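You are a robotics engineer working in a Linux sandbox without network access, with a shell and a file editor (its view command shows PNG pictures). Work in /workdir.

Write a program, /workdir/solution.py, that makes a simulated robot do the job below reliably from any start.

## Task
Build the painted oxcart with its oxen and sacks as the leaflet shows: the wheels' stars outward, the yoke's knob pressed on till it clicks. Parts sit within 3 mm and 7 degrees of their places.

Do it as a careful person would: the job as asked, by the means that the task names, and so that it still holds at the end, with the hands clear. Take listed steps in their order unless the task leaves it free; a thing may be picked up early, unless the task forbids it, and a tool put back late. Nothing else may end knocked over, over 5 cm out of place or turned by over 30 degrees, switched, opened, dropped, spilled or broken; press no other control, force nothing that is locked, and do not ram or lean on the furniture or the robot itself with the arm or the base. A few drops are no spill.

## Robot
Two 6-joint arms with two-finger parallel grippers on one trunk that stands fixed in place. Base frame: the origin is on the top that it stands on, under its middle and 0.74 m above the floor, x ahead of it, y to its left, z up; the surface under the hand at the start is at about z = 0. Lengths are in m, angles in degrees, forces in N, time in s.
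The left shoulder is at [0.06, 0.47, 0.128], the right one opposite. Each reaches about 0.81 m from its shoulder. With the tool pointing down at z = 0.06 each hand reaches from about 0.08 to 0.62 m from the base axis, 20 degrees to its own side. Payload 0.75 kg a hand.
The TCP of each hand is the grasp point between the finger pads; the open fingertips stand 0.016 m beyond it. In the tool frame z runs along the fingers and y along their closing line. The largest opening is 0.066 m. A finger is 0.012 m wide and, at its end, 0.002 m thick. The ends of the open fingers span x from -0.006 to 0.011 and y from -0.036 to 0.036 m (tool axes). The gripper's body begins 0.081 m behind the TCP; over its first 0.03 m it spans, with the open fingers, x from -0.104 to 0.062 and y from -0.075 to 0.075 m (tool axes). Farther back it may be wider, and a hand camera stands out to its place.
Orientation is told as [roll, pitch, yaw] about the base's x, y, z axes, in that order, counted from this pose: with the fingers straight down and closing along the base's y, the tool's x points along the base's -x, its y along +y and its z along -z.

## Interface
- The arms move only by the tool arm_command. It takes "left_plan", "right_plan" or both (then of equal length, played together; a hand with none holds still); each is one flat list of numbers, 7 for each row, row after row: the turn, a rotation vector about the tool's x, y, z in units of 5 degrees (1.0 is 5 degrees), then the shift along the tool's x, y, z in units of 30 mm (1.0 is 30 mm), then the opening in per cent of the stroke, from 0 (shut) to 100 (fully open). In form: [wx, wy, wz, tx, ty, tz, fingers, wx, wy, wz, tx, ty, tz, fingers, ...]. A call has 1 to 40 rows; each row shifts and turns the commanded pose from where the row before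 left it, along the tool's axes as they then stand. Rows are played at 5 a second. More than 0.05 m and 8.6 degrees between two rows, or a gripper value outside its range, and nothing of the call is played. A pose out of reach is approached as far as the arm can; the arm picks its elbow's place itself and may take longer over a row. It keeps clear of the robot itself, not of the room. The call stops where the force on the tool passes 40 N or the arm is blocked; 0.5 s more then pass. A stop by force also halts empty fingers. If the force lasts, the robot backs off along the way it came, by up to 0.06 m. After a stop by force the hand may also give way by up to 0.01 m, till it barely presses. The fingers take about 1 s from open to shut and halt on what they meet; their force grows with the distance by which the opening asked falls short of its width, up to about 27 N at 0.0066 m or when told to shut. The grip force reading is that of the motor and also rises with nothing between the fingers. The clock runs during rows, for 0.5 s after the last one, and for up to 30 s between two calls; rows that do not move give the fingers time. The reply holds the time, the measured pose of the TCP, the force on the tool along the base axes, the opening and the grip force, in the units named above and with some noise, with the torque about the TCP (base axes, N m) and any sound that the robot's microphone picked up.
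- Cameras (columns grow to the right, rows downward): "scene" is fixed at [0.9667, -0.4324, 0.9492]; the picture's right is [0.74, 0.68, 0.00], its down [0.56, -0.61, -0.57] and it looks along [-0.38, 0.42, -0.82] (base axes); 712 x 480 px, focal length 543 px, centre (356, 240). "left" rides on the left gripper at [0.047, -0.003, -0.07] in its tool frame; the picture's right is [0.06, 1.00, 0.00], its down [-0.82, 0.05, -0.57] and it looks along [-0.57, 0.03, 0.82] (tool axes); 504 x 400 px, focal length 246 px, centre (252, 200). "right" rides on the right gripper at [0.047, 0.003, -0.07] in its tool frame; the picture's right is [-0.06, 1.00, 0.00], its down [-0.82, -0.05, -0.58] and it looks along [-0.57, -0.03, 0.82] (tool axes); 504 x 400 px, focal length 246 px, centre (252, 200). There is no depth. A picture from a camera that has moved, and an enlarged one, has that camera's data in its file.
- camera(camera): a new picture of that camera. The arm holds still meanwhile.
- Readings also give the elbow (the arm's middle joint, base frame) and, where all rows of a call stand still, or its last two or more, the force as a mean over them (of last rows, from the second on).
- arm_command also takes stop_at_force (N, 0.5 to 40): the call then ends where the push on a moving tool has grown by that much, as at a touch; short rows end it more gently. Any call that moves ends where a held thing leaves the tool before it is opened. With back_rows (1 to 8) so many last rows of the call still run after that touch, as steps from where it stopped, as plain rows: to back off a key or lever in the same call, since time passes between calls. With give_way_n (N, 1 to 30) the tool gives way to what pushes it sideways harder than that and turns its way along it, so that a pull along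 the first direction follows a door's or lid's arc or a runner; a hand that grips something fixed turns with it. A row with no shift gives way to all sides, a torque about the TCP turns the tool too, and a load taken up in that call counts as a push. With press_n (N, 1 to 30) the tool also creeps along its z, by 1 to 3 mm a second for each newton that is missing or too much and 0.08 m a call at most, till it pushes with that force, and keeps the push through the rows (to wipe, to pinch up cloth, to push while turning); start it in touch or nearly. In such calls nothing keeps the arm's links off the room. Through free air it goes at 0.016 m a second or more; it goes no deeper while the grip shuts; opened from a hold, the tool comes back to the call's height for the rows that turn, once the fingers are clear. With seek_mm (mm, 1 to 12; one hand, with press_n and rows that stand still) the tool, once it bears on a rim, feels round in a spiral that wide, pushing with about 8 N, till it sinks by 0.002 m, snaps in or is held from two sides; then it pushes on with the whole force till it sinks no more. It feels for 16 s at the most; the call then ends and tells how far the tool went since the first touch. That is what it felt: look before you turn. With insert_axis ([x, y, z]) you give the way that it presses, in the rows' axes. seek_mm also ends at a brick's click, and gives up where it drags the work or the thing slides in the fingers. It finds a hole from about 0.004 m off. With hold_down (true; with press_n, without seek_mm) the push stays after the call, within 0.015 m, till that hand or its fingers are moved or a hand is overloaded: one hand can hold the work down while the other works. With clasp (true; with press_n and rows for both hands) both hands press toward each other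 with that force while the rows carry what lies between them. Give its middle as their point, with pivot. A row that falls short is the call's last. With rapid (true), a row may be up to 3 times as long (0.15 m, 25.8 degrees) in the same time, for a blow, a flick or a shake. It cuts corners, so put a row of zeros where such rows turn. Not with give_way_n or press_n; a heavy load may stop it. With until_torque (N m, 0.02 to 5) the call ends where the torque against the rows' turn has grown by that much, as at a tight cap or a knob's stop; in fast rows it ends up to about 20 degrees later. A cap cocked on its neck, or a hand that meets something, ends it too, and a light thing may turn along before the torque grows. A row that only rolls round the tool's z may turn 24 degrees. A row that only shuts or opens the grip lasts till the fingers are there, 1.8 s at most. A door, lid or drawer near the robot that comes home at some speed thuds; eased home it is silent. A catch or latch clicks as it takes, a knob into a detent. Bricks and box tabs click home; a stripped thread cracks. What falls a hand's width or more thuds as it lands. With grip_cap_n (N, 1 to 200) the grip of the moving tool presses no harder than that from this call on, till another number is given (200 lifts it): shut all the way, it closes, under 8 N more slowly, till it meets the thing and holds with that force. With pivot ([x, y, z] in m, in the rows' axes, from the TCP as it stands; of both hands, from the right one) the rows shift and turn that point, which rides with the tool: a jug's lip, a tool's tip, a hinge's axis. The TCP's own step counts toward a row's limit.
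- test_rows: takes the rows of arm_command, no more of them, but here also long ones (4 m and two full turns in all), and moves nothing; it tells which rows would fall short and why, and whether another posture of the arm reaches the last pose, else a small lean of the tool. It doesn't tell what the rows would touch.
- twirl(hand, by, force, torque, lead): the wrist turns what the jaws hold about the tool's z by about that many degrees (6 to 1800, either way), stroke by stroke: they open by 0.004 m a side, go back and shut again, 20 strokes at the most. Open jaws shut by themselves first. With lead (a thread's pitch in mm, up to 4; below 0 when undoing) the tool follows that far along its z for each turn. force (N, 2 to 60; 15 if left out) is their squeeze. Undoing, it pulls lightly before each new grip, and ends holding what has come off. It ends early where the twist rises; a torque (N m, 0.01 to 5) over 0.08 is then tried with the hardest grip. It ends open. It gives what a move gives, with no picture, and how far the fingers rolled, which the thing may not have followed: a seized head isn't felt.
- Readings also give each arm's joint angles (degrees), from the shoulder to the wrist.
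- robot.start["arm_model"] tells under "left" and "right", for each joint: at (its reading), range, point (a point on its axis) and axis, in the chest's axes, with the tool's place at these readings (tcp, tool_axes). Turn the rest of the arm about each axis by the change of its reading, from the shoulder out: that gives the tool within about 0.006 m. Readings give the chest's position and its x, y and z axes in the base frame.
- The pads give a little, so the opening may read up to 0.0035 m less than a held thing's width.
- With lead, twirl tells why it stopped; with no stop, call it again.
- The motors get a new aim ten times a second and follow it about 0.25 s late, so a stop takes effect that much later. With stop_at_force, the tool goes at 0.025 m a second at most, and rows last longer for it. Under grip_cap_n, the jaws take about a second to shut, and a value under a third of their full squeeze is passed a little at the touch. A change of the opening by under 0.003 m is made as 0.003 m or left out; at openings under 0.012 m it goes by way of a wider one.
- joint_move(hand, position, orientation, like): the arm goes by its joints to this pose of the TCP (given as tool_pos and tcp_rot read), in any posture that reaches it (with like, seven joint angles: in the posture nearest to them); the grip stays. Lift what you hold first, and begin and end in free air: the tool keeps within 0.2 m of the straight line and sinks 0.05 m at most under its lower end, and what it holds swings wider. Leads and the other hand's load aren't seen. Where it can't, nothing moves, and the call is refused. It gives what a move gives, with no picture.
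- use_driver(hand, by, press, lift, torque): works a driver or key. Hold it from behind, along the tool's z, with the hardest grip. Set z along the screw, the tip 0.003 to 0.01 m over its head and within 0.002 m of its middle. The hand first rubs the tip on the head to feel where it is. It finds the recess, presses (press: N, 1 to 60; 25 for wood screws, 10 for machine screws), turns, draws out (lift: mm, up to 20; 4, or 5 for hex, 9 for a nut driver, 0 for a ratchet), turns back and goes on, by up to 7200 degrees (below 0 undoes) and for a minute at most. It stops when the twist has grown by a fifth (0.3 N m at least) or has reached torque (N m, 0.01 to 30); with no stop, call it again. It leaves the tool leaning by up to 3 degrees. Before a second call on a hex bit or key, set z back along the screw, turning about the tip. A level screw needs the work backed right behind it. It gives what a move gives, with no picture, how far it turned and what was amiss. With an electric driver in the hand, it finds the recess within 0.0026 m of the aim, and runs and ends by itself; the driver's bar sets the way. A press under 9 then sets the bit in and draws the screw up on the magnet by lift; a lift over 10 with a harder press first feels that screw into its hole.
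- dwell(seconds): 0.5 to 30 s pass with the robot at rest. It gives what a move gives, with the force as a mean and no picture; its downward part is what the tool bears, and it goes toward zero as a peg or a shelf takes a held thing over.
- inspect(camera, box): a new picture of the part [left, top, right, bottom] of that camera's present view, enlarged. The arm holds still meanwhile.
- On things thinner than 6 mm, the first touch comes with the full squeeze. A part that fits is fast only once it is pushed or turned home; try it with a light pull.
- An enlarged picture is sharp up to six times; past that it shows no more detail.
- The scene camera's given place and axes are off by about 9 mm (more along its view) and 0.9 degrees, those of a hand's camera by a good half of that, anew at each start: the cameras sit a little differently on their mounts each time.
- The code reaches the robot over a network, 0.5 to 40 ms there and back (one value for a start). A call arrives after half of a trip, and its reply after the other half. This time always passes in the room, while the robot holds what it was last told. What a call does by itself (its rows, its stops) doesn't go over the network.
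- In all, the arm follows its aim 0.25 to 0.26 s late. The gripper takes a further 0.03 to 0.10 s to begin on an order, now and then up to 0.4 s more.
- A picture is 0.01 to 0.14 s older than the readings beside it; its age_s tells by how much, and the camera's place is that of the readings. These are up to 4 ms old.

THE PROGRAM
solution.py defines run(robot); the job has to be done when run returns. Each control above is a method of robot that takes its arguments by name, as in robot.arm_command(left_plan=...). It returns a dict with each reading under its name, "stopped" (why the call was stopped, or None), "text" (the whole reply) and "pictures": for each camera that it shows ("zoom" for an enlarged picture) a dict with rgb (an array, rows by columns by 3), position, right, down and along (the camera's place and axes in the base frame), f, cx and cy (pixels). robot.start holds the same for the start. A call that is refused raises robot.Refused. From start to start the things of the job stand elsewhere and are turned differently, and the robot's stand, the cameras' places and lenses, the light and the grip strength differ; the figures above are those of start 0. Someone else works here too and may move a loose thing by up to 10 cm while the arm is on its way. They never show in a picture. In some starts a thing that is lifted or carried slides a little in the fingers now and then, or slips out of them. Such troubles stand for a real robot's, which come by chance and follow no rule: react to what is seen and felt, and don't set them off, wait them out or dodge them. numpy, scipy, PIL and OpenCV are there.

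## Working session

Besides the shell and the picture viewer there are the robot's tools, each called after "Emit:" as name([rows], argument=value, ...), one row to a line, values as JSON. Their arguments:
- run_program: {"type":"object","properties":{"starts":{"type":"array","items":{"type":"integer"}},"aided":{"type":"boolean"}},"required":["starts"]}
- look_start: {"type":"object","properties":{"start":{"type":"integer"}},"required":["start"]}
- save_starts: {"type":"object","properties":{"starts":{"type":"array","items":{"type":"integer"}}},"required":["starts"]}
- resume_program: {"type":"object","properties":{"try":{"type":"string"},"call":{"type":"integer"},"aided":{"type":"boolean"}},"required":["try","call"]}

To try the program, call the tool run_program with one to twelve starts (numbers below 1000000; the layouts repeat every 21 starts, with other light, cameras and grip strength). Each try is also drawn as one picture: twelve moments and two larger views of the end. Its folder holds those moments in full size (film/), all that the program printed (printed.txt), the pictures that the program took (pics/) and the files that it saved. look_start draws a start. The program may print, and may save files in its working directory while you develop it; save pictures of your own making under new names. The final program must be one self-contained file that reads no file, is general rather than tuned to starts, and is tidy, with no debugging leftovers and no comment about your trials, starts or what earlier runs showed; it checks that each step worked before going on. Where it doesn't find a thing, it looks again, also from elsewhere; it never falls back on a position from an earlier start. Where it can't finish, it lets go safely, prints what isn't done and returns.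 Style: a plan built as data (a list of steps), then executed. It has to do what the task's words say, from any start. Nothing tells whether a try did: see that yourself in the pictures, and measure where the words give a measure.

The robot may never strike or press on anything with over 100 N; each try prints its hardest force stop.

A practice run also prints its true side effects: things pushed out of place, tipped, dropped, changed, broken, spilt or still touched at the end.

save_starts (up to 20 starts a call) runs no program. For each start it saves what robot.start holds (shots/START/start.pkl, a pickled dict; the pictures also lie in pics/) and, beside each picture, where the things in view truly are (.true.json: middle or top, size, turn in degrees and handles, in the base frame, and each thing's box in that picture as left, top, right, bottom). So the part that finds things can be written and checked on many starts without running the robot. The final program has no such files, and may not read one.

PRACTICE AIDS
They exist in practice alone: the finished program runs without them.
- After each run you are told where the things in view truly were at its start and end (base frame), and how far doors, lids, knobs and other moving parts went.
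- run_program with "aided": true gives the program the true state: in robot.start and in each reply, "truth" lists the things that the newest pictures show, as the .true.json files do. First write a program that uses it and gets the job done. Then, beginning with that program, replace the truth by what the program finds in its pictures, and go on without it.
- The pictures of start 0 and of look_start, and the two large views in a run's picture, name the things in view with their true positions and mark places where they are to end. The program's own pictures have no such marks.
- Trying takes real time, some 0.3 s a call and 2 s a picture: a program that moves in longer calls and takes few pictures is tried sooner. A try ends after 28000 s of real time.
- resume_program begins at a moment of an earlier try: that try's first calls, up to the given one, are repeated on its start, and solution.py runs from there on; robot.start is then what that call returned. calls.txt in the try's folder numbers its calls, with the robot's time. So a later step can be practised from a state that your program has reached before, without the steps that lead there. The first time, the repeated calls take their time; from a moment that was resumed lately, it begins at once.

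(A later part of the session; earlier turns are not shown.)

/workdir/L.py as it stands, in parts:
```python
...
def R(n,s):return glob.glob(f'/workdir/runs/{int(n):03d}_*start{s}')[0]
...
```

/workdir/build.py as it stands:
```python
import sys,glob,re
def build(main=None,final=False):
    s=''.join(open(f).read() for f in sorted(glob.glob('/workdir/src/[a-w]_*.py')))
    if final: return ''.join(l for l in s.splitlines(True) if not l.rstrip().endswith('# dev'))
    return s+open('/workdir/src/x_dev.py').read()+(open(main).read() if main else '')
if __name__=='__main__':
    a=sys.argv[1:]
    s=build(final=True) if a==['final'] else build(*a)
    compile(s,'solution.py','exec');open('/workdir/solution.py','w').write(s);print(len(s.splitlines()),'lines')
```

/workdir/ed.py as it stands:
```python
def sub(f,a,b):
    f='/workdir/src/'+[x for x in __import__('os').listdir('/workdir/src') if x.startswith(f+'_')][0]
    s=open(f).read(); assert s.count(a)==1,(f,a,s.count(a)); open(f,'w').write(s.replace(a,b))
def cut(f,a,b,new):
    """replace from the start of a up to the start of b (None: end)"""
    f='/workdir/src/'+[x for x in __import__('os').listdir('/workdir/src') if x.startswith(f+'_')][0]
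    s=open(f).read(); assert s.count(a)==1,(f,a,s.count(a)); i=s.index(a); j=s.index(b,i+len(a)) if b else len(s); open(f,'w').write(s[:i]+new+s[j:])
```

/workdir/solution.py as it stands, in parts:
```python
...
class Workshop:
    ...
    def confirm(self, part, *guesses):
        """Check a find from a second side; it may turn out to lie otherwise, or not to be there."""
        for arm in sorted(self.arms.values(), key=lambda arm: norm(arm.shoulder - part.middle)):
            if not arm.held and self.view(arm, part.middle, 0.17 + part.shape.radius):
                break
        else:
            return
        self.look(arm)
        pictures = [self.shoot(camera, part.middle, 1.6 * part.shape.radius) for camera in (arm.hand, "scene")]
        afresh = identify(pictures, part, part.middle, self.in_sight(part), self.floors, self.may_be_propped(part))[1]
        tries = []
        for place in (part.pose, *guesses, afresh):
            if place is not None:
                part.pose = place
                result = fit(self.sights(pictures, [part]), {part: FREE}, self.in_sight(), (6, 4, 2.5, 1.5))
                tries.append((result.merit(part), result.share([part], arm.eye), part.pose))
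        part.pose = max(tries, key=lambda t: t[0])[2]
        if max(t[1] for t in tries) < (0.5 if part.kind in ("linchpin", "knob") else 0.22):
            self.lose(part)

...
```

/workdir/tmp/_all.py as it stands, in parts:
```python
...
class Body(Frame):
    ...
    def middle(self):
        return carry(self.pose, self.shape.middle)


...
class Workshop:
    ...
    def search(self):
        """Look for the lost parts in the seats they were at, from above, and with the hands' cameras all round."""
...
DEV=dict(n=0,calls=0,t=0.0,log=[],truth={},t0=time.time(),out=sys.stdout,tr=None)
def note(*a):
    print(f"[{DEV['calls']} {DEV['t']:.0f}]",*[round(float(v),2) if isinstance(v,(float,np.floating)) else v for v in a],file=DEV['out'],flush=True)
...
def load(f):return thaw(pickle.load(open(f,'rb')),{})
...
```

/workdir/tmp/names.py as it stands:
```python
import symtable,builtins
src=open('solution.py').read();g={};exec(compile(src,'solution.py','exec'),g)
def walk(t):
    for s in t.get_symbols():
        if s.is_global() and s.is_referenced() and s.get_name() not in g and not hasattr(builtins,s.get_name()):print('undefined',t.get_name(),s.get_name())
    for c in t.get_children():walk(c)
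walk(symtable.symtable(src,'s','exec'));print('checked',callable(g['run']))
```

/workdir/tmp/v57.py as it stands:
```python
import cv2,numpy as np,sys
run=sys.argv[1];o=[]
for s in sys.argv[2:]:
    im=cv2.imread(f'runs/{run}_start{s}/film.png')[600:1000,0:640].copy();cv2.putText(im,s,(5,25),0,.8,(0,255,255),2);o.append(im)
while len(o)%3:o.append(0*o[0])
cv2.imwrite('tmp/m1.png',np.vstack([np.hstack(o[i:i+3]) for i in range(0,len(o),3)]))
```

View /workdir/tmp/m1.png

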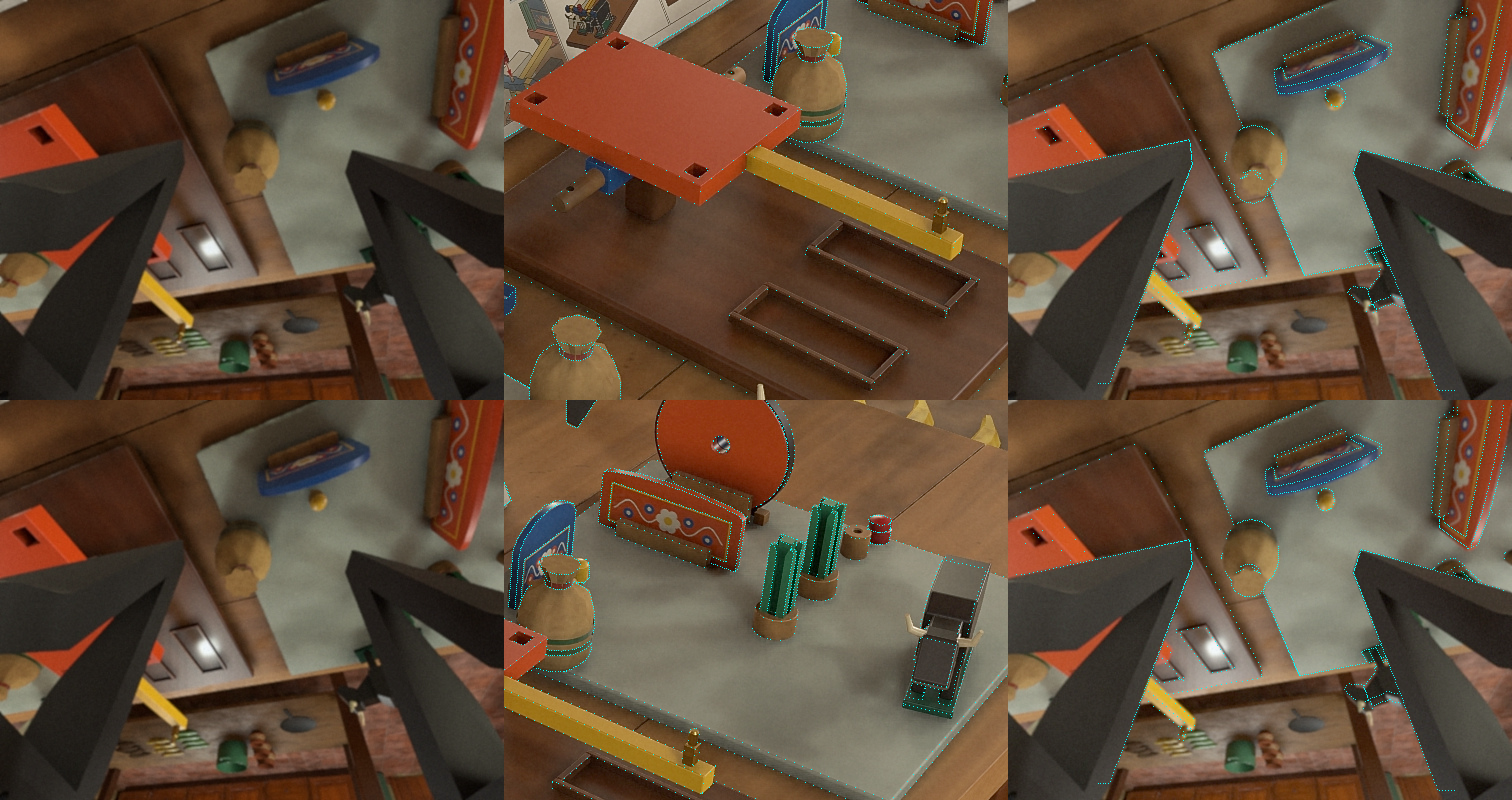

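```bash
cd /workdir && grep -h "confirmed sack" runs/0[3-6]*/out.txt runs/0[3-6]*/trace.txt 2>/dev/null | sed 's/.*sack \[//; s/\]//' | awk '{m=0; for(i=2;i<=NF;i+=2) if($i>m)m=$i; printf "%.2f\n", int(m*20)/20}' | sort | uniq -c | tr '\n' ';'; echo; grep -n "def share" -B12 -A22 src/d_see.py; grep -n "def picfile" -A6 L.py; grep -n "def spot" -A16 src/h_shop.py
```

```text
      1 0.00;      1 0.05;      2 0.10;      4 0.15;      3 0.20;      8 0.25;     10 0.30;      9 0.35;     23 0.40;     25 0.45;     32 0.50;     39 0.55;     30 0.60;     15 0.65;      9 0.70;      1 0.75;      1 0.90;
158-            for frame, at in slot.items():
159-                frame.pose = nudged(frame.pose, change[at])
160-    covariance = np.linalg.inv(h)
161-    return Fit(votes, {frame: covariance[at, at] for frame, at in slot.items()})
162-
163-
164-class Fit(namedtuple("Fit", "votes covariance")):
165-    def count(self, bodies, eye=None):
166-        """How many edges of these bodies agree, and how many should show."""
167-        return sum((np.array(vote) for (picture, body), vote in self.votes.items()
168-                    if body in bodies and eye in (None, picture.eye)), np.zeros(2))
169-
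170:    def share(self, bodies, eye=None):
171-        agreeing, expected = self.count(bodies, eye)
172-        return agreeing / (expected + 5)
173-
174-    def merit(self, body):
175-        return self.count([body]) @ [1, -0.45]
176-
177-    def credit(self, body, eye=None):
178-        """Like share, but a body that can't be seen counts as agreeing."""
179-        agreeing, expected = self.count([body], eye)
180-        return (agreeing + 12) / (expected + 12)
24:def picfile(run,call):
25-    n=[int(l.split()[0]) for l in open(run+'/calls.txt') if l.split()[-1] in('camera','inspect')]
26-    fs=sorted([f for f in glob.glob(run+'/pics/*.png') if '/000_' not in f],key=lambda f:int(f.split('/')[-1].split('_')[0]))
27-    assert len(n)==len(fs),(len(n),len(fs));return loadpic(fs[n.index(call)])
28-def votes(P,b,bodies,k=2,box=None,g=.6):
29-    im=cv2.resize((255*(P.rgb/255.)**g).astype(np.uint8),None,fx=k,fy=k,interpolation=cv2.INTER_CUBIC)
30-    s=outline(P,b,bodies)
89:    def spot(self, body, camera, spots, span=26):
90-        """Look closely where the body may be; returns how sure the best find is, and its pose."""
91-        others, best, propped = self.in_sight(body), (0.0, None), body in self.lost and self.may_be_propped(body)
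92-        for place in spots:
93-            pictures = [self.shoot(name, place, 1.6 * body.shape.radius) for name in dict.fromkeys((camera, "scene"))]
94-            quality, found = identify(pictures, body, place, others, self.floors, propped, span)
95-            quality *= (0.6 if camera == "scene" else 0.8) ** sum(
96-                kind == body.kind and norm(place - middle) < 0.015 + body.shape.radius / 2
97-                for kind, middle in self.false_finds)
98-            best = max(best, (quality, found), key=lambda find: find[0])
99-            if best[0] > 0.55:
100-                break
101-        note("spot", body.kind, camera, round(best[0], 2))  # dev
102-        return best
103-
104-    def glance(self, body, near):
105-        """Where the hands' cameras see the body from high above, as roughly as the arms' readings tell it."""
```

```bash
cd /workdir && grep -H "confirmed " runs/0[3-6]*/out.txt runs/0[3-6]*/trace.txt 2>/dev/null | python3 -c "
import sys,re
for l in sys.stdin:
    m=re.search(r'runs/(\S+?)/.*?\[(\d+) .*confirmed (.*?) \[(.*)\]',l)
    if not m: continue
    v=[float(x) for x in m[4].split()]
    if max(v[1::2])<(.5 if m[3] in('knob','linchpin') else .27): print(m[1],m[2],m[3],v)
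"
cat > tmp/w4.py <<'E'
from L import *
r=R(60,2048)
for k,c in ((15,103),(21,149),(27,228),(30,261)):
    shop,arm,P,marks,parts,tr=load(f'{r}/look{k:03d}.pkl')
    part=[b for b in shop.things if b.kind=='sack' and b.middle[1]>0.1]
    print(k,[b.middle.round(4) for b in shop.things if b.kind=='sack'])
E
./py tmp/w4.py
```

```text
031_start20 102 sack [-60.45, 0.0]
032_start2 97 sack [-20.85, 0.15, -19.2, 0.17]
032_start9 87 linchpin [-46.45, 0.15]
034_start11 95 sack [8.5, 0.22, 6.15, 0.21]
036_start26 2246 black ox [-128.75, 0.03]
036_start26 2478 black ox [-100.55, 0.05]
036_start26 2592 black ox [-141.1, 0.01]
036_start34 2548 black ox [-146.15, 0.01]
038_start25 92 linchpin [-31.75, 0.21]
038_start50 103 linchpin [-8.45, 0.44]
038_start55 93 linchpin [-83.65, 0.0]
039_start51 93 linchpin [-8.65, 0.36]
039_start51 245 black ox [-67.85, 0.01, -24.15, 0.21]
039_start52 113 sack [-2.55, 0.22, -3.25, 0.22]
039_start53 116 sack [2.25, 0.09, -7.3, 0.16]
039_start57 103 sack [-14.45, 0.19, -6.05, 0.26]
039_start74 84 linchpin [-80.35, 0.05]
040_start51 93 linchpin [1.65, 0.4]
041_start103 96 linchpin [-94.4, 0.02, -25.0, 0.04]
041_start112 113 knob [89.65, 0.49, 87.05, 0.49]
041_start113 1546 white ox [-107.75, 0.0, -101.7, 0.0, -116.05, 0.03]
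041_start113 1720 white ox [-106.2, 0.0, -101.15, 0.0, -105.9, 0.04]
041_start113 1894 white ox [-106.3, 0.0, -104.4, 0.0, -109.7, 0.0]
041_start113 2068 white ox [-104.05, 0.0, -104.85, 0.0, -125.9, 0.02]
041_start113 2242 white ox [-108.65, 0.0, -102.35, 0.0, -116.9, 0.01]
041_start113 2416 white ox [-101.5, 0.0, -102.05, 0.0, -148.8, 0.02]
041_start113 2590 white ox [-109.65, 0.0, -108.1, 0.0, -115.4, 0.02]
041_start113 2764 white ox [-104.15, 0.0, -108.1, 0.0, -109.55, 0.02]
041_start113 2938 white ox [-99.7, 0.0, -106.3, 0.0, -136.65, 0.1]
041_start113 3112 white ox [-99.7, 0.0, -105.85, 0.0, -116.35, 0.01]
041_start113 3286 white ox [-105.4, 0.0, -100.35, 0.0, -115.95, 0.01]
041_start113 3460 white ox [-106.85, 0.0, -105.75, 0.0, -138.45, 0.1]
041_start113 3634 white ox [-105.5, 0.0, -100.0, 0.0, -109.55, 0.01]
041_start113 3808 white ox [-107.75, 0.0, -98.1, 0.0, -115.35, 0.03]
041_start113 3982 white ox [-100.3, 0.0, -98.0, 0.0, -100.45, 0.04]
041_start113 4156 white ox [-108.75, 0.0, -97.75, 0.0, -101.75, 0.01]
041_start113 4330 white ox [-104.05, 0.0, -97.65, 0.0, -126.6, 0.0]
046_start113 10 white ox [-105.05, 0.0, -101.25, 0.0, -114.25, 0.03]
047_start130 88 linchpin [5.7, 0.42]
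047_start138 82 linchpin [-80.1, 0.03]
047_start138 1784 white ox [-100.8, 0.03, -106.4, 0.03, -76.25, 0.14]
047_start138 2161 white ox [-18.55, 0.18, -109.2, 0.04]
047_start141 103 sack [-99.3, 0.04, -79.8, 0.13]
047_start143 121 linchpin [-78.5, 0.05]
047_start144 118 black ox [5.5, 0.25, -20.45, 0.23]
053_start164 114 linchpin [-32.6, 0.15]
053_start164 119 knob [19.55, 0.0]
053_start164 145 knob [-162.9, 0.0, -88.45, 0.42]
053_start164 183 linchpin [-58.65, 0.16]
053_start164 188 knob [19.9, 0.0]
053_start164 222 knob [-136.8, 0.0]
053_start164 281 linchpin [-47.15, 0.25]
053_start164 286 knob [18.9, 0.0]
053_start164 320 knob [-133.65, 0.0, -101.5, 0.28]
053_start164 353 knob [-117.0, 0.0]
053_start164 531 linchpin [-52.65, 0.28]
053_start164 536 knob [24.1, 0.0]
053_start164 608 linchpin [-54.05, 0.22]
053_start164 613 knob [21.9, 0.0]
053_start164 684 linchpin [-54.6, 0.21]
053_start164 689 knob [16.0, 0.0]
053_start164 723 knob [-123.0, 0.08, -105.9, 0.36]
053_start164 756 knob [-109.8, 0.0]
053_start164 909 linchpin [-48.7, 0.19]
053_start164 914 knob [20.35, 0.0]
053_start164 972 knob [24.0, 0.0]
053_start164 1008 knob [21.8, 0.0]
053_start164 1062 linchpin [-46.05, 0.29]
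053_start164 1067 knob [25.0, 0.0]
053_start164 1120 linchpin [-53.8, 0.18]
053_start164 1125 knob [20.9, 0.0]
053_start164 1193 linchpin [-41.3, 0.38]
053_start164 1198 knob [27.0, 0.0]
053_start164 1232 knob [-152.95, 0.07, -83.2, 0.41]
053_start164 1265 knob [-123.75, 0.0]
053_start164 1418 linchpin [-43.65, 0.34]
053_start164 1423 knob [19.1, 0.0]
053_start164 1457 knob [-108.0, 0.0, -104.35, 0.3]
053_start164 1510 linchpin [-38.85, 0.37]
053_start164 1515 knob [20.8, 0.0]
053_start164 1549 knob [-138.6, 0.0, -81.4, 0.4]
053_start164 1582 knob [-169.65, 0.0]
053_start164 1735 linchpin [-40.95, 0.35]
053_start164 1740 knob [20.1, 0.0]
053_start164 1821 knob [16.9, 0.0]
053_start164 1857 knob [23.3, 0.0]
056_start1047 102 sack [1.05, 0.07, 8.2, 0.09]
056_start143 122 linchpin [-75.9, 0.04]
056_start2040 83 linchpin [-65.9, 0.09, -38.25, 0.3]
060_start2048 103 sack [6.0, 0.15, -8.6, 0.18]
060_start2048 149 sack [1.1, 0.11, 2.45, 0.14]
060_start2048 228 sack [6.25, 0.17, 0.9, 0.17]
060_start2048 261 sack [6.05, 0.22, 3.7, 0.21]
060_start2049 82 linchpin [-64.55, 0.09]
15 [array([ 0.56, -0.06,  0.04]), array([0.49, 0.26, 0.05])]
21 [array([ 0.56, -0.06,  0.04]), array([0.49, 0.26, 0.04])]
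27 [array([ 0.56, -0.06,  0.04]), array([0.49, 0.26, 0.04])]
30 [array([ 0.56, -0.06,  0.04]), array([0.49, 0.26, 0.04])]
```

```bash
cd /workdir && cat > tmp/ed22.py <<'E'
from ed import *
sub('h','''        part.pose = max(tries, key=lambda t: t[0])[2]
        if max(t[1] for t in tries) < (0.5 if part.kind in ("linchpin", "knob") else 0.22):
''','''        merit, _, part.pose = max(tries, key=lambda t: t[0])
        # From above, a sack hardly stands out from the table; less will do if the two pictures together speak for it.
        needed = {"linchpin": 0.5, "knob": 0.5, "sack": 0.06 if merit > 0 else 0.22}.get(part.kind, 0.22)
        if max(t[1] for t in tries) < needed:
''')
E
PYTHONPATH=. python3 tmp/ed22.py
cat > tmp/w5.py <<'E'
from L import *
# replay confirm() on saved pictures
for run,start,k,c in ((60,2048,15,103),(60,2048,21,149),(60,2048,27,228)):
    r=R(run,start)
    shop,arm,P,marks,parts,tr=load(f'{r}/look{k:03d}.pkl')
    part=[b for b in shop.things if b.kind=='sack' and b.middle[1]>0.1][0]
    shop.view=lambda a,*x,**y:a is arm; shop.look=lambda *a,**k:None
    pics={'scene':P[0],arm.hand:P[1]}
    shop.shoot=lambda cam,*a:pics[cam]
    shop.confirm(part); print(k,part in shop.things,part.middle)
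for f in sorted(glob.glob(R(56,1047)+'/look0*.pkl'))[12:18]:
    shop,arm,P,marks,parts,tr=load(f);print(f[-11:],[b.middle.round(3) for b in shop.things if b.kind=='sack'])
print(open(R(56,1047)+'/printed.txt').read()[-200:])
print([ (t.get('name'),t.get('middle')) for t in tr if 'sack' in str(t.get('name'))] if tr else None)
E
timeout 100 ./py tmp/w5.py 2>&1 | cut -c1-250 | tail -22
python3 build.py final; awk 'length>120' solution.py | wc -l; ./py tmp/names.py | head -5; grep -c "# dev\|note(\|DEV" solution.py; python3 -m py_compile solution.py && cp solution.py tmp/final_061.py && rm -rf tmp/src_061 && cp -r src tmp/src_061
```

```text
[0 0] confirmed sack [28.8   0.22 43.75  0.64]
15 True [0.49 0.26 0.04]
[0 0] confirmed sack [45.95  0.64 46.05  0.7 ]
21 True [0.49 0.26 0.04]
[0 0] confirmed sack [48.8   0.59 44.8   0.66]
27 True [0.49 0.26 0.04]
look013.pkl [array([ 0.42, -0.18,  0.05]), array([0.62, 0.32, 0.04])]
look014.pkl [array([ 0.42, -0.18,  0.05]), array([0.62, 0.32, 0.04])]
look015.pkl [array([0.62, 0.32, 0.04])]
look016.pkl [array([0.62, 0.32, 0.04])]
look017.pkl [array([0.62, 0.32, 0.04])]
look018.pkl [array([0.62, 0.3 , 0.04])]

[('toy coffee sack', None), ('toy coffee sack', None)]
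2547 lines
0
undefined top a
undefined top b
undefined top hand
undefined top side
undefined top kind
0
```

Emit:
run_program(starts=[191,192,193,194,195,196,197,198,199,200,202,210])

```text
start 191: the program ran to its end; ended at 1928 s after 2068 calls; force stops 1, the hardest at 51 N; side effects: none; picture: runs/061_start191/film.png
truly, at the start (base frame, m): oxcart bed middle [0.494, 0.015, 0.056], turned 88.0 degrees; oxcart wheel middle [0.395, -0.409, 0.061], turned -96.0 degrees; linchpin middle [0.546, -0.366, 0.025], turned -16.0 degrees; grooved stake middle [0.507, -0.358, 0.045], turned 83.0 degrees; grooved stake middle [0.514, -0.299, 0.045], turned 83.0 degrees; cart side middle [0.403, -0.336, 0.034], turned 173.0 degrees; cart gate middle [0.375, -0.232, 0.04], turned 83.0 degrees; toy coffee sack middle [0.502, -0.191, 0.044], turned 8.0 degrees; white ox middle [0.646, -0.208, 0.05], turned 176.0 degrees; oxcart wheel middle [0.416, 0.41, 0.061], turned -90.0 degrees; linchpin middle [0.486, 0.154, 0.015], turned 167.0 degrees; grooved stake middle [0.523, 0.35, 0.045], turned 92.0 degrees; grooved stake middle [0.525, 0.29, 0.045], turned 92.0 degrees; cart side middle [0.418, 0.336, 0.034], turned -178.0 degrees; cart gate middle [0.381, 0.235, 0.04], turned 92.0 degrees; toy coffee sack middle [0.655, 0.294, 0.044], turned 142.0 degrees
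truly, at the end (base frame, m): oxcart bed middle [0.414, 0.004, 0.056], turned 90.0 degrees; oxcart wheel middle [0.339, -0.06, 0.068], turned -180.0 degrees; linchpin middle [0.339, -0.076, 0.074], turned 57.0 degrees; grooved stake middle [0.397, -0.037, 0.112], turned -180.0 degrees; grooved stake middle [0.281, -0.036, 0.112], turned -180.0 degrees; cart side middle [0.34, -0.036, 0.116], turned 180.0 degrees; cart gate middle [0.281, 0.004, 0.122], turned 90.0 degrees; toy coffee sack middle [0.312, 0.002, 0.126], turned 43.0 degrees; white ox middle [0.502, -0.036, 0.057], turned 89.0 degrees; oxcart wheel middle [0.339, 0.067, 0.068], turned -180.0 degrees; linchpin middle [0.339, 0.083, 0.074], turned 116.0 degrees; grooved stake middle [0.397, 0.043, 0.112], turned 0.0 degrees; grooved stake middle [0.281, 0.044, 0.112], turned 0.0 degrees; cart side middle [0.339, 0.044, 0.116], turned 180.0 degrees; cart gate middle [0.397, 0.003, 0.122], turned 91.0 degrees; toy coffee sack middle [0.366, 0.002, 0.126], turned 91.0 degrees
knob: the left arm was stopped: stopped in row 20 (left hand): the force on the tool passed its limit at 51 N (the readings are from after the stop); the commanded pose is now the measured one
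The oxcart is built.

start 192: the program ran to its end; ended at 1668 s after 1808 calls; force stops 0; side effects: none; picture: runs/061_start192/film.png
truly, at the start (base frame, m): oxcart bed middle [0.505, -0.018, 0.056], turned 91.0 degrees; oxcart wheel middle [0.415, -0.409, 0.061], turned -91.0 degrees; grooved stake middle [0.52, -0.345, 0.045], turned 90.0 degrees; grooved stake middle [0.52, -0.285, 0.045], turned 90.0 degrees; cart side middle [0.415, -0.335, 0.034], turned -180.0 degrees; cart gate middle [0.375, -0.235, 0.04], turned 90.0 degrees; toy coffee sack middle [0.469, -0.178, 0.044], turned 6.0 degrees; white ox middle [0.569, -0.188, 0.05], turned -130.0 degrees; oxcart wheel middle [0.434, 0.414, 0.061], turned -92.0 degrees; linchpin middle [0.451, 0.23, 0.025], turned -104.0 degrees; grooved stake middle [0.535, 0.345, 0.045], turned 87.0 degrees; grooved stake middle [0.532, 0.285, 0.045], turned 87.0 degrees; cart side middle [0.43, 0.341, 0.034], turned 177.0 degrees; cart gate middle [0.384, 0.243, 0.04], turned 87.0 degrees; toy coffee sack middle [0.612, 0.288, 0.044], turned -93.0 degrees; black ox middle [0.516, 0.106, 0.028], turned -175.0 degrees
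truly, at the end (base frame, m): oxcart bed middle [0.41, -0.014, 0.056], turned 87.0 degrees; oxcart wheel middle [0.332, -0.073, 0.069], turned 177.0 degrees; linchpin middle [0.331, -0.09, 0.074], turned 74.0 degrees; grooved stake middle [0.391, -0.053, 0.112], turned 177.0 degrees; grooved stake middle [0.275, -0.047, 0.112], turned 177.0 degrees; cart side middle [0.333, -0.05, 0.116], turned 177.0 degrees; cart gate middle [0.393, -0.012, 0.122], turned 87.0 degrees; toy coffee sack middle [0.363, -0.01, 0.126], turned 41.0 degrees; white ox middle [0.496, -0.058, 0.057], turned 87.0 degrees; oxcart wheel middle [0.339, 0.054, 0.068], turned -3.0 degrees; linchpin middle [0.34, 0.07, 0.074], turned -157.0 degrees; grooved stake middle [0.396, 0.027, 0.112], turned -3.0 degrees; grooved stake middle [0.28, 0.033, 0.112], turned -3.0 degrees; cart side middle [0.337, 0.03, 0.116], turned 177.0 degrees; cart gate middle [0.277, -0.007, 0.122], turned 87.0 degrees; toy coffee sack middle [0.308, -0.006, 0.126], turned -121.0 degrees
left wheel: the black ox has shifted in the fingers, which would be in the way
The oxcart is built.

start 193: the program ran to its end; ended at 1519 s after 1685 calls; force stops 0; side effects: none; picture: runs/061_start193/film.png
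truly, at the start (base frame, m): oxcart bed middle [0.476, 0.036, 0.056], turned 87.0 degrees; oxcart wheel middle [0.399, -0.365, 0.061], turned -88.0 degrees; linchpin middle [0.337, -0.318, 0.025], turned -94.0 degrees; grooved stake middle [0.5, -0.296, 0.045], turned 93.0 degrees; grooved stake middle [0.497, -0.236, 0.045], turned 93.0 degrees; cart side middle [0.395, -0.291, 0.034], turned -177.0 degrees; cart gate middle [0.35, -0.194, 0.04], turned 93.0 degrees; toy coffee sack middle [0.436, -0.209, 0.044], turned 37.0 degrees; white ox middle [0.573, -0.159, 0.05], turned -169.0 degrees; oxcart wheel middle [0.408, 0.457, 0.061], turned -83.0 degrees; linchpin middle [0.635, 0.279, 0.025], turned -167.0 degrees; grooved stake middle [0.521, 0.407, 0.045], turned 97.0 degrees; grooved stake middle [0.528, 0.348, 0.045], turned 97.0 degrees; cart side middle [0.418, 0.384, 0.034], turned -173.0 degrees; cart gate middle [0.39, 0.28, 0.04], turned 97.0 degrees; toy coffee sack middle [0.464, 0.317, 0.044], turned 94.0 degrees
truly, at the end (base frame, m): oxcart bed middle [0.402, 0.049, 0.056], turned 98.0 degrees; oxcart wheel middle [0.336, -0.024, 0.068], turned -172.0 degrees; linchpin middle [0.338, -0.04, 0.074], turned -44.0 degrees; grooved stake middle [0.276, -0.009, 0.112], turned -174.0 degrees; grooved stake middle [0.391, 0.007, 0.112], turned -172.0 degrees; cart side middle [0.334, -0.001, 0.116], turned 8.0 degrees; cart gate middle [0.271, 0.03, 0.122], turned 98.0 degrees; toy coffee sack middle [0.3, 0.035, 0.126], turned 97.0 degrees; white ox middle [0.495, 0.021, 0.057], turned 98.0 degrees; oxcart wheel middle [0.319, 0.102, 0.068], turned 8.0 degrees; linchpin middle [0.317, 0.118, 0.074], turned 134.0 degrees; grooved stake middle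 [0.38, 0.086, 0.112], turned 8.0 degrees; grooved stake middle [0.265, 0.07, 0.112], turned 8.0 degrees; cart side middle [0.322, 0.078, 0.116], turned -172.0 degrees; cart gate middle [0.385, 0.046, 0.122], turned 98.0 degrees; toy coffee sack middle [0.354, 0.042, 0.126], turned 50.0 degrees
The oxcart is built.

start 194: the program ran to its end; ended at 2191 s after 2154 calls; force stops 0; side effects: none; picture: runs/061_start194/film.png
truly, at the start (base frame, m): oxcart bed middle [0.478, 0.019, 0.056], turned -96.0 degrees; oxcart wheel middle [0.351, -0.388, 0.061], turned -101.0 degrees; linchpin middle [0.436, -0.378, 0.025], turned 76.0 degrees; grooved stake middle [0.464, -0.341, 0.045], turned 81.0 degrees; grooved stake middle [0.473, -0.282, 0.045], turned 81.0 degrees; cart side middle [0.362, -0.315, 0.034], turned 171.0 degrees; cart gate middle [0.338, -0.21, 0.04], turned 81.0 degrees; toy coffee sack middle [0.425, -0.209, 0.044], turned 131.0 degrees; white ox middle [0.528, -0.181, 0.05], turned -158.0 degrees; oxcart wheel middle [0.415, 0.409, 0.061], turned -90.0 degrees; linchpin middle [0.602, 0.414, 0.025], turned 118.0 degrees; grooved stake middle [0.52, 0.345, 0.045], turned 90.0 degrees; grooved stake middle [0.52, 0.285, 0.045], turned 90.0 degrees; cart side middle [0.415, 0.335, 0.034], turned 180.0 degrees; cart gate middle [0.375, 0.235, 0.04], turned 90.0 degrees; toy coffee sack middle [0.499, 0.185, 0.044], turned 67.0 degrees
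truly, at the end (base frame, m): oxcart bed middle [0.433, 0.02, 0.056], turned -91.0 degrees; oxcart wheel middle [0.507, -0.046, 0.069], turned 178.0 degrees; linchpin middle [0.506, -0.062, 0.074], turned -170.0 degrees; grooved stake middle [0.566, -0.023, 0.112], turned 89.0 degrees; grooved stake middle [0.448, -0.021, 0.112], turned 179.0 degrees; cart side middle [0.506, -0.022, 0.116], turned -1.0 degrees; cart gate middle [0.569, 0.016, 0.122], turned 88.0 degrees; toy coffee sack middle [0.533, 0.018, 0.126], turned -59.0 degrees; white ox middle [0.346, 0.061, 0.057], turned -91.0 degrees; oxcart wheel middle [0.509, 0.082, 0.068], turned -1.0 degrees; linchpin middle [0.509, 0.098, 0.074], turned 100.0 degrees; grooved stake middle [0.449, 0.059, 0.112], turned 89.0 degrees; grooved stake middle [0.57, 0.059, 0.116], turned 179.0 degrees; cart side middle [0.51, 0.06, 0.12], turned 0.0 degrees; cart gate middle [0.448, 0.019, 0.122], turned 90.0 degrees; toy coffee sack middle [0.479, 0.021, 0.126], turned 34.0 degrees
The oxcart is built.

start 195: the program ran to its end; ended at 1668 s after 1832 calls; force stops 1, the hardest at 40 N; side effects: none; picture: runs/061_start195/film.png
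truly, at the start (base frame, m): oxcart bed middle [0.497, 0.019, 0.056], turned 91.0 degrees; oxcart wheel middle [0.415, -0.408, 0.061], turned -91.0 degrees; linchpin middle [0.557, -0.342, 0.025], turned 54.0 degrees; grooved stake middle [0.52, -0.345, 0.045], turned 90.0 degrees; grooved stake middle [0.52, -0.285, 0.045], turned 90.0 degrees; cart side middle [0.415, -0.335, 0.034], turned -180.0 degrees; cart gate middle [0.375, -0.235, 0.04], turned 90.0 degrees; toy coffee sack middle [0.474, -0.189, 0.044], turned 87.0 degrees; white ox middle [0.598, -0.173, 0.05], turned 143.0 degrees; oxcart wheel middle [0.435, 0.409, 0.061], turned -92.0 degrees; linchpin middle [0.649, 0.408, 0.025], turned -76.0 degrees; grooved stake middle [0.539, 0.344, 0.045], turned 89.0 degrees; grooved stake middle [0.538, 0.284, 0.045], turned 89.0 degrees; cart side middle [0.434, 0.336, 0.034], turned 179.0 degrees; cart gate middle [0.392, 0.237, 0.04], turned 89.0 degrees; toy coffee sack middle [0.594, 0.397, 0.044], turned 84.0 degrees
truly, at the end (base frame, m): oxcart bed middle [0.399, 0.042, 0.056], turned 89.0 degrees; oxcart wheel middle [0.323, -0.022, 0.068], turned 180.0 degrees; linchpin middle [0.323, -0.038, 0.074], turned 145.0 degrees; grooved stake middle [0.382, 0.002, 0.112], turned 179.0 degrees; grooved stake middle [0.265, 0.003, 0.112], turned 179.0 degrees; cart side middle [0.323, 0.003, 0.116], turned 0.0 degrees; cart gate middle [0.266, 0.043, 0.122], turned 89.0 degrees; toy coffee sack middle [0.295, 0.042, 0.126], turned 121.0 degrees; white ox middle [0.485, 0.001, 0.058], turned 89.0 degrees; oxcart wheel middle [0.325, 0.107, 0.069], turned -1.0 degrees; linchpin middle [0.325, 0.122, 0.074], turned -170.0 degrees; grooved stake middle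 [0.383, 0.082, 0.112], turned -1.0 degrees; grooved stake middle [0.267, 0.083, 0.112], turned 0.0 degrees; cart side middle [0.324, 0.083, 0.116], turned 180.0 degrees; cart gate middle [0.382, 0.043, 0.122], turned 90.0 degrees; toy coffee sack middle [0.351, 0.042, 0.126], turned 57.0 degrees
black ox: the left arm was stopped: stopped in row 2 (left hand): the force on the tool passed its limit at 40 N (the readings are from after the stop); the commanded pose is now the measured one
The oxcart is built.

start 196: the program ran to its end; ended at 1601 s after 1736 calls; force stops 0; side effects: none; picture: runs/061_start196/film.png
truly, at the start (base frame, m): oxcart bed middle [0.489, 0.018, 0.056], turned 88.0 degrees; oxcart wheel middle [0.411, -0.419, 0.061], turned -87.0 degrees; linchpin middle [0.543, -0.338, 0.025], turned 61.0 degrees; grooved stake middle [0.512, -0.349, 0.045], turned 93.0 degrees; grooved stake middle [0.509, -0.29, 0.045], turned 93.0 degrees; cart side middle [0.407, -0.345, 0.034], turned -177.0 degrees; cart gate middle [0.361, -0.248, 0.04], turned 93.0 degrees; toy coffee sack middle [0.427, -0.207, 0.044], turned -43.0 degrees; white ox middle [0.609, -0.178, 0.05], turned -166.0 degrees; oxcart wheel middle [0.407, 0.387, 0.061], turned -85.0 degrees; linchpin middle [0.612, 0.387, 0.025], turned -145.0 degrees; grooved stake middle [0.519, 0.337, 0.045], turned 97.0 degrees; grooved stake middle [0.526, 0.278, 0.045], turned 97.0 degrees; cart side middle [0.416, 0.314, 0.034], turned -173.0 degrees; cart gate middle [0.389, 0.21, 0.04], turned 97.0 degrees; toy coffee sack middle [0.626, 0.292, 0.044], turned 18.0 degrees
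truly, at the end (base frame, m): oxcart bed middle [0.413, -0.005, 0.056], turned 92.0 degrees; oxcart wheel middle [0.34, -0.072, 0.069], turned -178.0 degrees; linchpin middle [0.34, -0.087, 0.074], turned 132.0 degrees; grooved stake middle [0.397, -0.046, 0.112], turned -178.0 degrees; grooved stake middle [0.281, -0.049, 0.112], turned -179.0 degrees; cart side middle [0.338, -0.048, 0.116], turned -179.0 degrees; cart gate middle [0.28, -0.009, 0.122], turned 91.0 degrees; toy coffee sack middle [0.312, -0.009, 0.126], turned -19.0 degrees; white ox middle [0.502, -0.042, 0.057], turned 92.0 degrees; oxcart wheel middle [0.336, 0.056, 0.069], turned -178.0 degrees; linchpin middle [0.336, 0.072, 0.074], turned 137.0 degrees; grooved stake middle [0.395, 0.034, 0.112], turned 1.0 degrees; grooved stake middle [0.279, 0.031, 0.112], turned 2.0 degrees; cart side middle [0.337, 0.032, 0.116], turned -178.0 degrees; cart gate middle [0.396, -0.007, 0.122], turned 91.0 degrees; toy coffee sack middle [0.365, -0.007, 0.126], turned -22.0 degrees
The oxcart is built.

start 197: the program ran to its end; ended at 1942 s after 1969 calls; force stops 0; side effects: none; picture: runs/061_start197/film.png
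truly, at the start (base frame, m): oxcart bed middle [0.435, 0.067, 0.056], turned -91.0 degrees; oxcart wheel middle [0.369, -0.356, 0.061], turned -93.0 degrees; linchpin middle [0.456, -0.323, 0.025], turned 123.0 degrees; grooved stake middle [0.473, -0.292, 0.045], turned 90.0 degrees; grooved stake middle [0.473, -0.232, 0.045], turned 90.0 degrees; cart side middle [0.368, -0.283, 0.034], turned -180.0 degrees; cart gate middle [0.327, -0.183, 0.04], turned 90.0 degrees; toy coffee sack middle [0.408, -0.21, 0.044], turned 103.0 degrees; white ox middle [0.504, -0.117, 0.05], turned 31.0 degrees; oxcart wheel middle [0.364, 0.459, 0.061], turned -87.0 degrees; grooved stake middle [0.47, 0.397, 0.045], turned 91.0 degrees; grooved stake middle [0.471, 0.337, 0.045], turned 91.0 degrees; cart side middle [0.365, 0.385, 0.034], turned -179.0 degrees; cart gate middle [0.327, 0.285, 0.04], turned 91.0 degrees; toy coffee sack middle [0.419, 0.215, 0.044], turned -59.0 degrees; black ox middle [0.54, 0.264, 0.05], turned 91.0 degrees
truly, at the end (base frame, m): oxcart bed middle [0.421, 0.056, 0.056], turned -84.0 degrees; oxcart wheel middle [0.503, 0.0, 0.069], turned -172.0 degrees; linchpin middle [0.504, -0.016, 0.074], turned 62.0 degrees; grooved stake middle [0.558, 0.03, 0.112], turned 96.0 degrees; grooved stake middle [0.443, 0.017, 0.112], turned 96.0 degrees; cart side middle [0.5, 0.024, 0.116], turned 6.0 degrees; cart gate middle [0.438, 0.057, 0.122], turned -84.0 degrees; toy coffee sack middle [0.468, 0.06, 0.126], turned -88.0 degrees; white ox middle [0.33, 0.085, 0.057], turned -84.0 degrees; oxcart wheel middle [0.489, 0.127, 0.068], turned 6.0 degrees; linchpin middle [0.487, 0.143, 0.074], turned 82.0 degrees; grooved stake middle [0.434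, 0.097, 0.112], turned 6.0 degrees; grooved stake middle [0.549, 0.11, 0.112], turned 6.0 degrees; cart side middle [0.491, 0.103, 0.116], turned 6.0 degrees; cart gate middle [0.553, 0.069, 0.122], turned -84.0 degrees; toy coffee sack middle [0.522, 0.065, 0.126], turned -112.0 degrees
The oxcart is built.

start 198: the program ran to its end; ended at 2002 s after 2037 calls; force stops 0; side effects: none; picture: runs/061_start198/film.png
truly, at the start (base frame, m): oxcart bed middle [0.532, -0.032, 0.056], turned 88.0 degrees; oxcart wheel middle [0.437, -0.399, 0.061], turned -95.0 degrees; linchpin middle [0.385, -0.358, 0.025], turned 88.0 degrees; grooved stake middle [0.547, -0.344, 0.045], turned 85.0 degrees; grooved stake middle [0.552, -0.284, 0.045], turned 85.0 degrees; cart side middle [0.443, -0.326, 0.034], turned 175.0 degrees; cart gate middle [0.411, -0.223, 0.04], turned 85.0 degrees; toy coffee sack middle [0.475, -0.246, 0.044], turned 118.0 degrees; white ox middle [0.655, -0.268, 0.05], turned -17.0 degrees; oxcart wheel middle [0.465, 0.409, 0.061], turned -88.0 degrees; linchpin middle [0.636, 0.408, 0.025], turned 84.0 degrees; grooved stake middle [0.57, 0.345, 0.045], turned 90.0 degrees; grooved stake middle [0.57, 0.285, 0.045], turned 90.0 degrees; cart side middle [0.465, 0.335, 0.034], turned -180.0 degrees; cart gate middle [0.425, 0.235, 0.04], turned 90.0 degrees; toy coffee sack middle [0.499, 0.209, 0.044], turned 128.0 degrees
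truly, at the end (base frame, m): oxcart bed middle [0.475, -0.032, 0.056], turned 91.0 degrees; oxcart wheel middle [0.401, -0.098, 0.068], turned -179.0 degrees; grooved stake middle [0.459, -0.073, 0.112], turned 91.0 degrees; grooved stake middle [0.343, -0.074, 0.112], turned -179.0 degrees; cart side middle [0.402, -0.073, 0.116], turned -179.0 degrees; cart gate middle [0.459, -0.033, 0.122], turned 91.0 degrees; toy coffee sack middle [0.428, -0.032, 0.126], turned 123.0 degrees; white ox middle [0.563, -0.071, 0.057], turned 91.0 degrees; oxcart wheel middle [0.399, 0.03, 0.068], turned 1.0 degrees; linchpin middle [0.4, 0.046, 0.074], turned -1.0 degrees; grooved stake middle [0.342, 0.006, 0.112], turned 1.0 degrees; grooved stake middle [0.458, 0.007, 0.112], turned 1.0 degrees; cart side middle [0.4, 0.006, 0.116], turned 1.0 degrees; cart gate middle [0.343, -0.035, 0.122], turned 91.0 degrees; toy coffee sack middle [0.374, -0.033, 0.126], turned 93.0 degrees; black ox middle [0.562, 0.009, 0.057], turned 90.0 degrees
black ox: the jaws don't get round the black ox
knob: the knob can't be set in from this grip
The oxcart is built.

start 199: the program ran to its end; ended at 1768 s after 1952 calls; force stops 0; side effects: none; picture: runs/061_start199/film.png
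truly, at the start (base frame, m): oxcart bed middle [0.498, -0.014, 0.056], turned 93.0 degrees; oxcart wheel middle [0.39, -0.385, 0.061], turned -99.0 degrees; linchpin middle [0.477, -0.283, 0.025], turned 109.0 degrees; grooved stake middle [0.503, -0.339, 0.045], turned 81.0 degrees; grooved stake middle [0.513, -0.28, 0.045], turned 81.0 degrees; cart side middle [0.401, -0.313, 0.034], turned 171.0 degrees; cart gate middle [0.377, -0.208, 0.04], turned 81.0 degrees; toy coffee sack middle [0.491, -0.165, 0.044], turned 16.0 degrees; white ox middle [0.609, -0.204, 0.05], turned -134.0 degrees; oxcart wheel middle [0.411, 0.383, 0.061], turned -91.0 degrees; linchpin middle [0.58, 0.413, 0.025], turned -127.0 degrees; grooved stake middle [0.517, 0.322, 0.045], turned 91.0 degrees; grooved stake middle [0.518, 0.262, 0.045], turned 91.0 degrees; cart side middle [0.412, 0.31, 0.034], turned -179.0 degrees; cart gate middle [0.374, 0.209, 0.04], turned 91.0 degrees; toy coffee sack middle [0.638, 0.381, 0.044], turned 4.0 degrees
truly, at the end (base frame, m): oxcart bed middle [0.404, -0.015, 0.056], turned 89.0 degrees; oxcart wheel middle [0.328, -0.077, 0.069], turned -1.0 degrees; grooved stake middle [0.386, -0.055, 0.112], turned 179.0 degrees; grooved stake middle [0.27, -0.052, 0.112], turned 179.0 degrees; cart side middle [0.328, -0.054, 0.116], turned 179.0 degrees; cart gate middle [0.387, -0.015, 0.122], turned 88.0 degrees; toy coffee sack middle [0.356, -0.014, 0.126], turned 57.0 degrees; white ox middle [0.491, -0.057, 0.057], turned 89.0 degrees; oxcart wheel middle [0.331, 0.05, 0.069], turned -1.0 degrees; linchpin middle [0.331, 0.066, 0.074], turned 167.0 degrees; grooved stake middle [0.388, 0.025, 0.112], turned -2.0 degrees; grooved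 stake middle [0.272, 0.028, 0.112], turned -1.0 degrees; cart side middle [0.329, 0.027, 0.116], turned 179.0 degrees; cart gate middle [0.271, -0.012, 0.122], turned 89.0 degrees; toy coffee sack middle [0.301, -0.012, 0.126], turned -55.0 degrees; black ox middle [0.493, 0.023, 0.057], turned 89.0 degrees
The oxcart is built.

start 200: the program ran to its end; ended at 2284 s after 2246 calls; force stops 0; side effects: none; picture: runs/061_start200/film.png
truly, at the start (base frame, m): oxcart bed middle [0.553, 0.109, 0.056], turned 92.0 degrees; oxcart wheel middle [0.465, -0.309, 0.061], turned -90.0 degrees; linchpin middle [0.386, -0.221, 0.015], turned 179.0 degrees; grooved stake middle [0.57, -0.245, 0.045], turned 90.0 degrees; grooved stake middle [0.57, -0.185, 0.045], turned 90.0 degrees; cart side middle [0.465, -0.235, 0.034], turned -180.0 degrees; cart gate middle [0.425, -0.135, 0.04], turned 90.0 degrees; toy coffee sack middle [0.566, -0.07, 0.044], turned 127.0 degrees; white ox middle [0.689, -0.103, 0.05], turned 178.0 degrees; oxcart wheel middle [0.473, 0.488, 0.061], turned -86.0 degrees; linchpin middle [0.468, 0.317, 0.025], turned -99.0 degrees; grooved stake middle [0.581, 0.43, 0.045], turned 93.0 degrees; grooved stake middle [0.584, 0.37, 0.045], turned 93.0 degrees; cart side middle [0.477, 0.415, 0.034], turned -177.0 degrees; cart gate middle [0.442, 0.313, 0.04], turned 93.0 degrees; toy coffee sack middle [0.494, 0.25, 0.044], turned -89.0 degrees
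truly, at the end (base frame, m): oxcart bed middle [0.474, -0.003, 0.056], turned 85.0 degrees; grooved stake middle [0.338, -0.03, 0.112], turned 175.0 degrees; grooved stake middle [0.454, -0.041, 0.112], turned 85.0 degrees; cart side middle [0.397, -0.035, 0.116], turned 175.0 degrees; cart gate middle [0.342, 0.01, 0.122], turned 85.0 degrees; toy coffee sack middle [0.373, 0.008, 0.126], turned 126.0 degrees; white ox middle [0.557, -0.051, 0.057], turned 85.0 degrees; oxcart wheel middle [0.406, 0.069, 0.068], turned 175.0 degrees; linchpin middle [0.407, 0.084, 0.074], turned -33.0 degrees; grooved stake middle [0.461, 0.038, 0.112], turned 85.0 degrees; grooved stake middle [0.346, 0.049, 0.112], turned -5.0 degrees; cart side middle [0.403, 0.044, 0.116], turned 175.0 degrees; cart gate middle [0.457, -0.001, 0.122], turned 85.0 degrees; toy coffee sack middle [0.427, 0.002, 0.126], turned -92.0 degrees; black ox middle [0.565, 0.028, 0.057], turned 84.0 degrees; ox yoke middle [0.588, -0.014, 0.099], turned -95.0 degrees
white ox: the right arm was stopped: stopped in row 2 (right hand): the held thing left the tool; the commanded pose is now the measured one
The oxcart is built.

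start 202: the program ran to its end; ended at 4915 s after 3651 calls; force stops 0; side effects: cart ox1 on the floor; picture: runs/061_start202/film.png
truly, at the start (base frame, m): oxcart bed middle [0.525, 0.04, 0.056], turned -108.0 degrees; oxcart wheel middle [0.465, -0.358, 0.061], turned -91.0 degrees; linchpin middle [0.617, -0.285, 0.025], turned -136.0 degrees; grooved stake middle [0.57, -0.295, 0.045], turned 90.0 degrees; grooved stake middle [0.57, -0.235, 0.045], turned 90.0 degrees; cart side middle [0.465, -0.285, 0.034], turned -180.0 degrees; cart gate middle [0.425, -0.185, 0.04], turned 90.0 degrees; toy coffee sack middle [0.484, -0.217, 0.044], turned -137.0 degrees; white ox middle [0.662, -0.189, 0.05], turned -87.0 degrees; oxcart wheel middle [0.465, 0.459, 0.061], turned -92.0 degrees; linchpin middle [0.481, 0.207, 0.015], turned 156.0 degrees; grooved stake middle [0.57, 0.395, 0.045], turned 90.0 degrees; grooved stake middle [0.57, 0.335, 0.045], turned 90.0 degrees; cart side middle [0.465, 0.385, 0.034], turned -180.0 degrees; cart gate middle [0.425, 0.285, 0.04], turned 90.0 degrees; toy coffee sack middle [0.64, 0.44, 0.044], turned -69.0 degrees
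truly, at the end (base frame, m): oxcart bed middle [0.436, -0.01, 0.056], turned -90.0 degrees; grooved stake middle [0.452, -0.05, 0.112], turned 180.0 degrees; grooved stake middle [0.568, -0.051, 0.112], turned 90.0 degrees; cart side middle [0.51, -0.05, 0.116], turned 180.0 degrees; cart gate middle [0.568, -0.01, 0.122], turned 89.0 degrees; toy coffee sack middle [0.538, -0.011, 0.126], turned 167.0 degrees; white ox middle [0.349, 0.03, 0.057], turned -90.0 degrees; oxcart wheel middle [0.511, 0.055, 0.068], turned 0.0 degrees; linchpin middle [0.512, 0.069, 0.074], turned 11.0 degrees; grooved stake middle [0.569, 0.029, 0.112], turned 180.0 degrees; grooved stake middle [0.453, 0.03, 0.112], turned 90.0 degrees; cart side middle [0.511, 0.029, 0.116], turned 0.0 degrees; cart gate middle [0.453, -0.01, 0.122], turned 89.0 degrees; toy coffee sack middle [0.483, -0.01, 0.126], turned -131.0 degrees; ox yoke middle [0.676, -0.378, 0.019], turned -164.0 degrees; yoke knob middle [0.615, 0.288, 0.019], turned -69.0 degrees
white ox: the white ox doesn't go in
black ox: no black ox is to be seen
black ox: no black ox is to be seen
black ox: no black ox is to be seen
black ox: no black ox is to be seen
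black ox: no black ox is to be seen
black ox: no black ox is to be seen
black ox: no black ox is to be seen
black ox: no black ox is to be seen
black ox: no black ox is to be seen
black ox: no black ox is to be seen
black ox: no black ox is to be seen
black ox: no black ox is to be seen
black ox: no black ox is to be seen
black ox: no black ox is to be seen
black ox: no black ox is to be seen
black ox: no black ox is to be seen
black ox: no black ox is to be seen
black ox: no black ox is to be seen
black ox: no black ox is to be seen
black ox: no black ox is to be seen
black ox: no black ox is to be seen
black ox: no black ox is to be seen
black ox: no black ox is to be seen
black ox: no black ox is to be seen
black ox: no black ox is to be seen
black ox: no black ox is to be seen
black ox: no black ox is to be seen
black ox: no black ox is to be seen
black ox: no black ox is to be seen
black ox: no black ox is to be seen
Not done: black ox, yoke, knob.

start 210: the program ran to its end; ended at 1806 s after 1943 calls; force stops 0; side effects: none; picture: runs/061_start210/film.png
truly, at the start (base frame, m): oxcart bed middle [0.479, 0.026, 0.056], turned 89.0 degrees; oxcart wheel middle [0.415, -0.359, 0.061], turned -89.0 degrees; linchpin middle [0.392, -0.241, 0.025], turned 144.0 degrees; grooved stake middle [0.52, -0.295, 0.045], turned 90.0 degrees; grooved stake middle [0.52, -0.235, 0.045], turned 90.0 degrees; cart side middle [0.415, -0.285, 0.034], turned -180.0 degrees; cart gate middle [0.375, -0.185, 0.04], turned 90.0 degrees; toy coffee sack middle [0.535, -0.181, 0.044], turned 7.0 degrees; white ox middle [0.651, -0.147, 0.05], turned 1.0 degrees; oxcart wheel middle [0.427, 0.467, 0.061], turned -91.0 degrees; linchpin middle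 [0.413, 0.316, 0.025], turned 91.0 degrees; grooved stake middle [0.528, 0.398, 0.045], turned 87.0 degrees; grooved stake middle [0.525, 0.338, 0.045], turned 87.0 degrees; cart side middle [0.423, 0.394, 0.034], turned 177.0 degrees; cart gate middle [0.377, 0.296, 0.04], turned 87.0 degrees; toy coffee sack middle [0.417, 0.157, 0.023], turned -178.0 degrees
truly, at the end (base frame, m): oxcart bed middle [0.401, 0.012, 0.056], turned 92.0 degrees; oxcart wheel middle [0.328, -0.054, 0.069], turned -178.0 degrees; grooved stake middle [0.385, -0.028, 0.112], turned -177.0 degrees; grooved stake middle [0.269, -0.032, 0.112], turned -177.0 degrees; cart side middle [0.326, -0.03, 0.116], turned -178.0 degrees; cart gate middle [0.383, 0.012, 0.122], turned 92.0 degrees; toy coffee sack middle [0.354, 0.011, 0.126], turned 33.0 degrees; white ox middle [0.489, -0.024, 0.057], turned 92.0 degrees; oxcart wheel middle [0.324, 0.074, 0.069], turned -178.0 degrees; linchpin middle [0.323, 0.09, 0.074], turned 3.0 degrees; grooved stake middle [0.382, 0.052, 0.112], turned 2.0 degrees; grooved stake middle [0.266, 0.048, 0.112], turned 90.0 degrees; cart side middle [0.324, 0.049, 0.116], turned -178.0 degrees; cart gate middle [0.267, 0.008, 0.122], turned 92.0 degrees; toy coffee sack middle [0.299, 0.008, 0.126], turned -175.0 degrees; black ox middle [0.488, 0.055, 0.057], turned 92.0 degrees
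The oxcart is built.
```

```bash
cd /workdir && cmp solution.py tmp/final_061.py && cmp solution.py runs/061_start191/solution.py && echo same; timeout 40 ./py tmp/v57.py 61 191 192 193 194 195 196 197 198 199 200 202 210
```

```text
same
[ WARN:0@0.019] global loadsave.cpp:275 findDecoder imread_('runs/61_start191/film.png'): can't open/read file: check file path/integrity
Traceback (most recent call last):
  File "/workdir/tmp/v57.py", line 4, in <module>
    im=cv2.imread(f'runs/{run}_start{s}/film.png')[600:1000,0:640].copy();cv2.putText(im,s,(5,25),0,.8,(0,255,255),2);o.append(im)
       ~~~~~~~~~~~~~~~~~~~~~~~~~~~~~~~~~~~~~~~~~~~^^^^^^^^^^^^^^^^
TypeError: 'NoneType' object is not subscriptable
```

View /workdir/tmp/m1.png

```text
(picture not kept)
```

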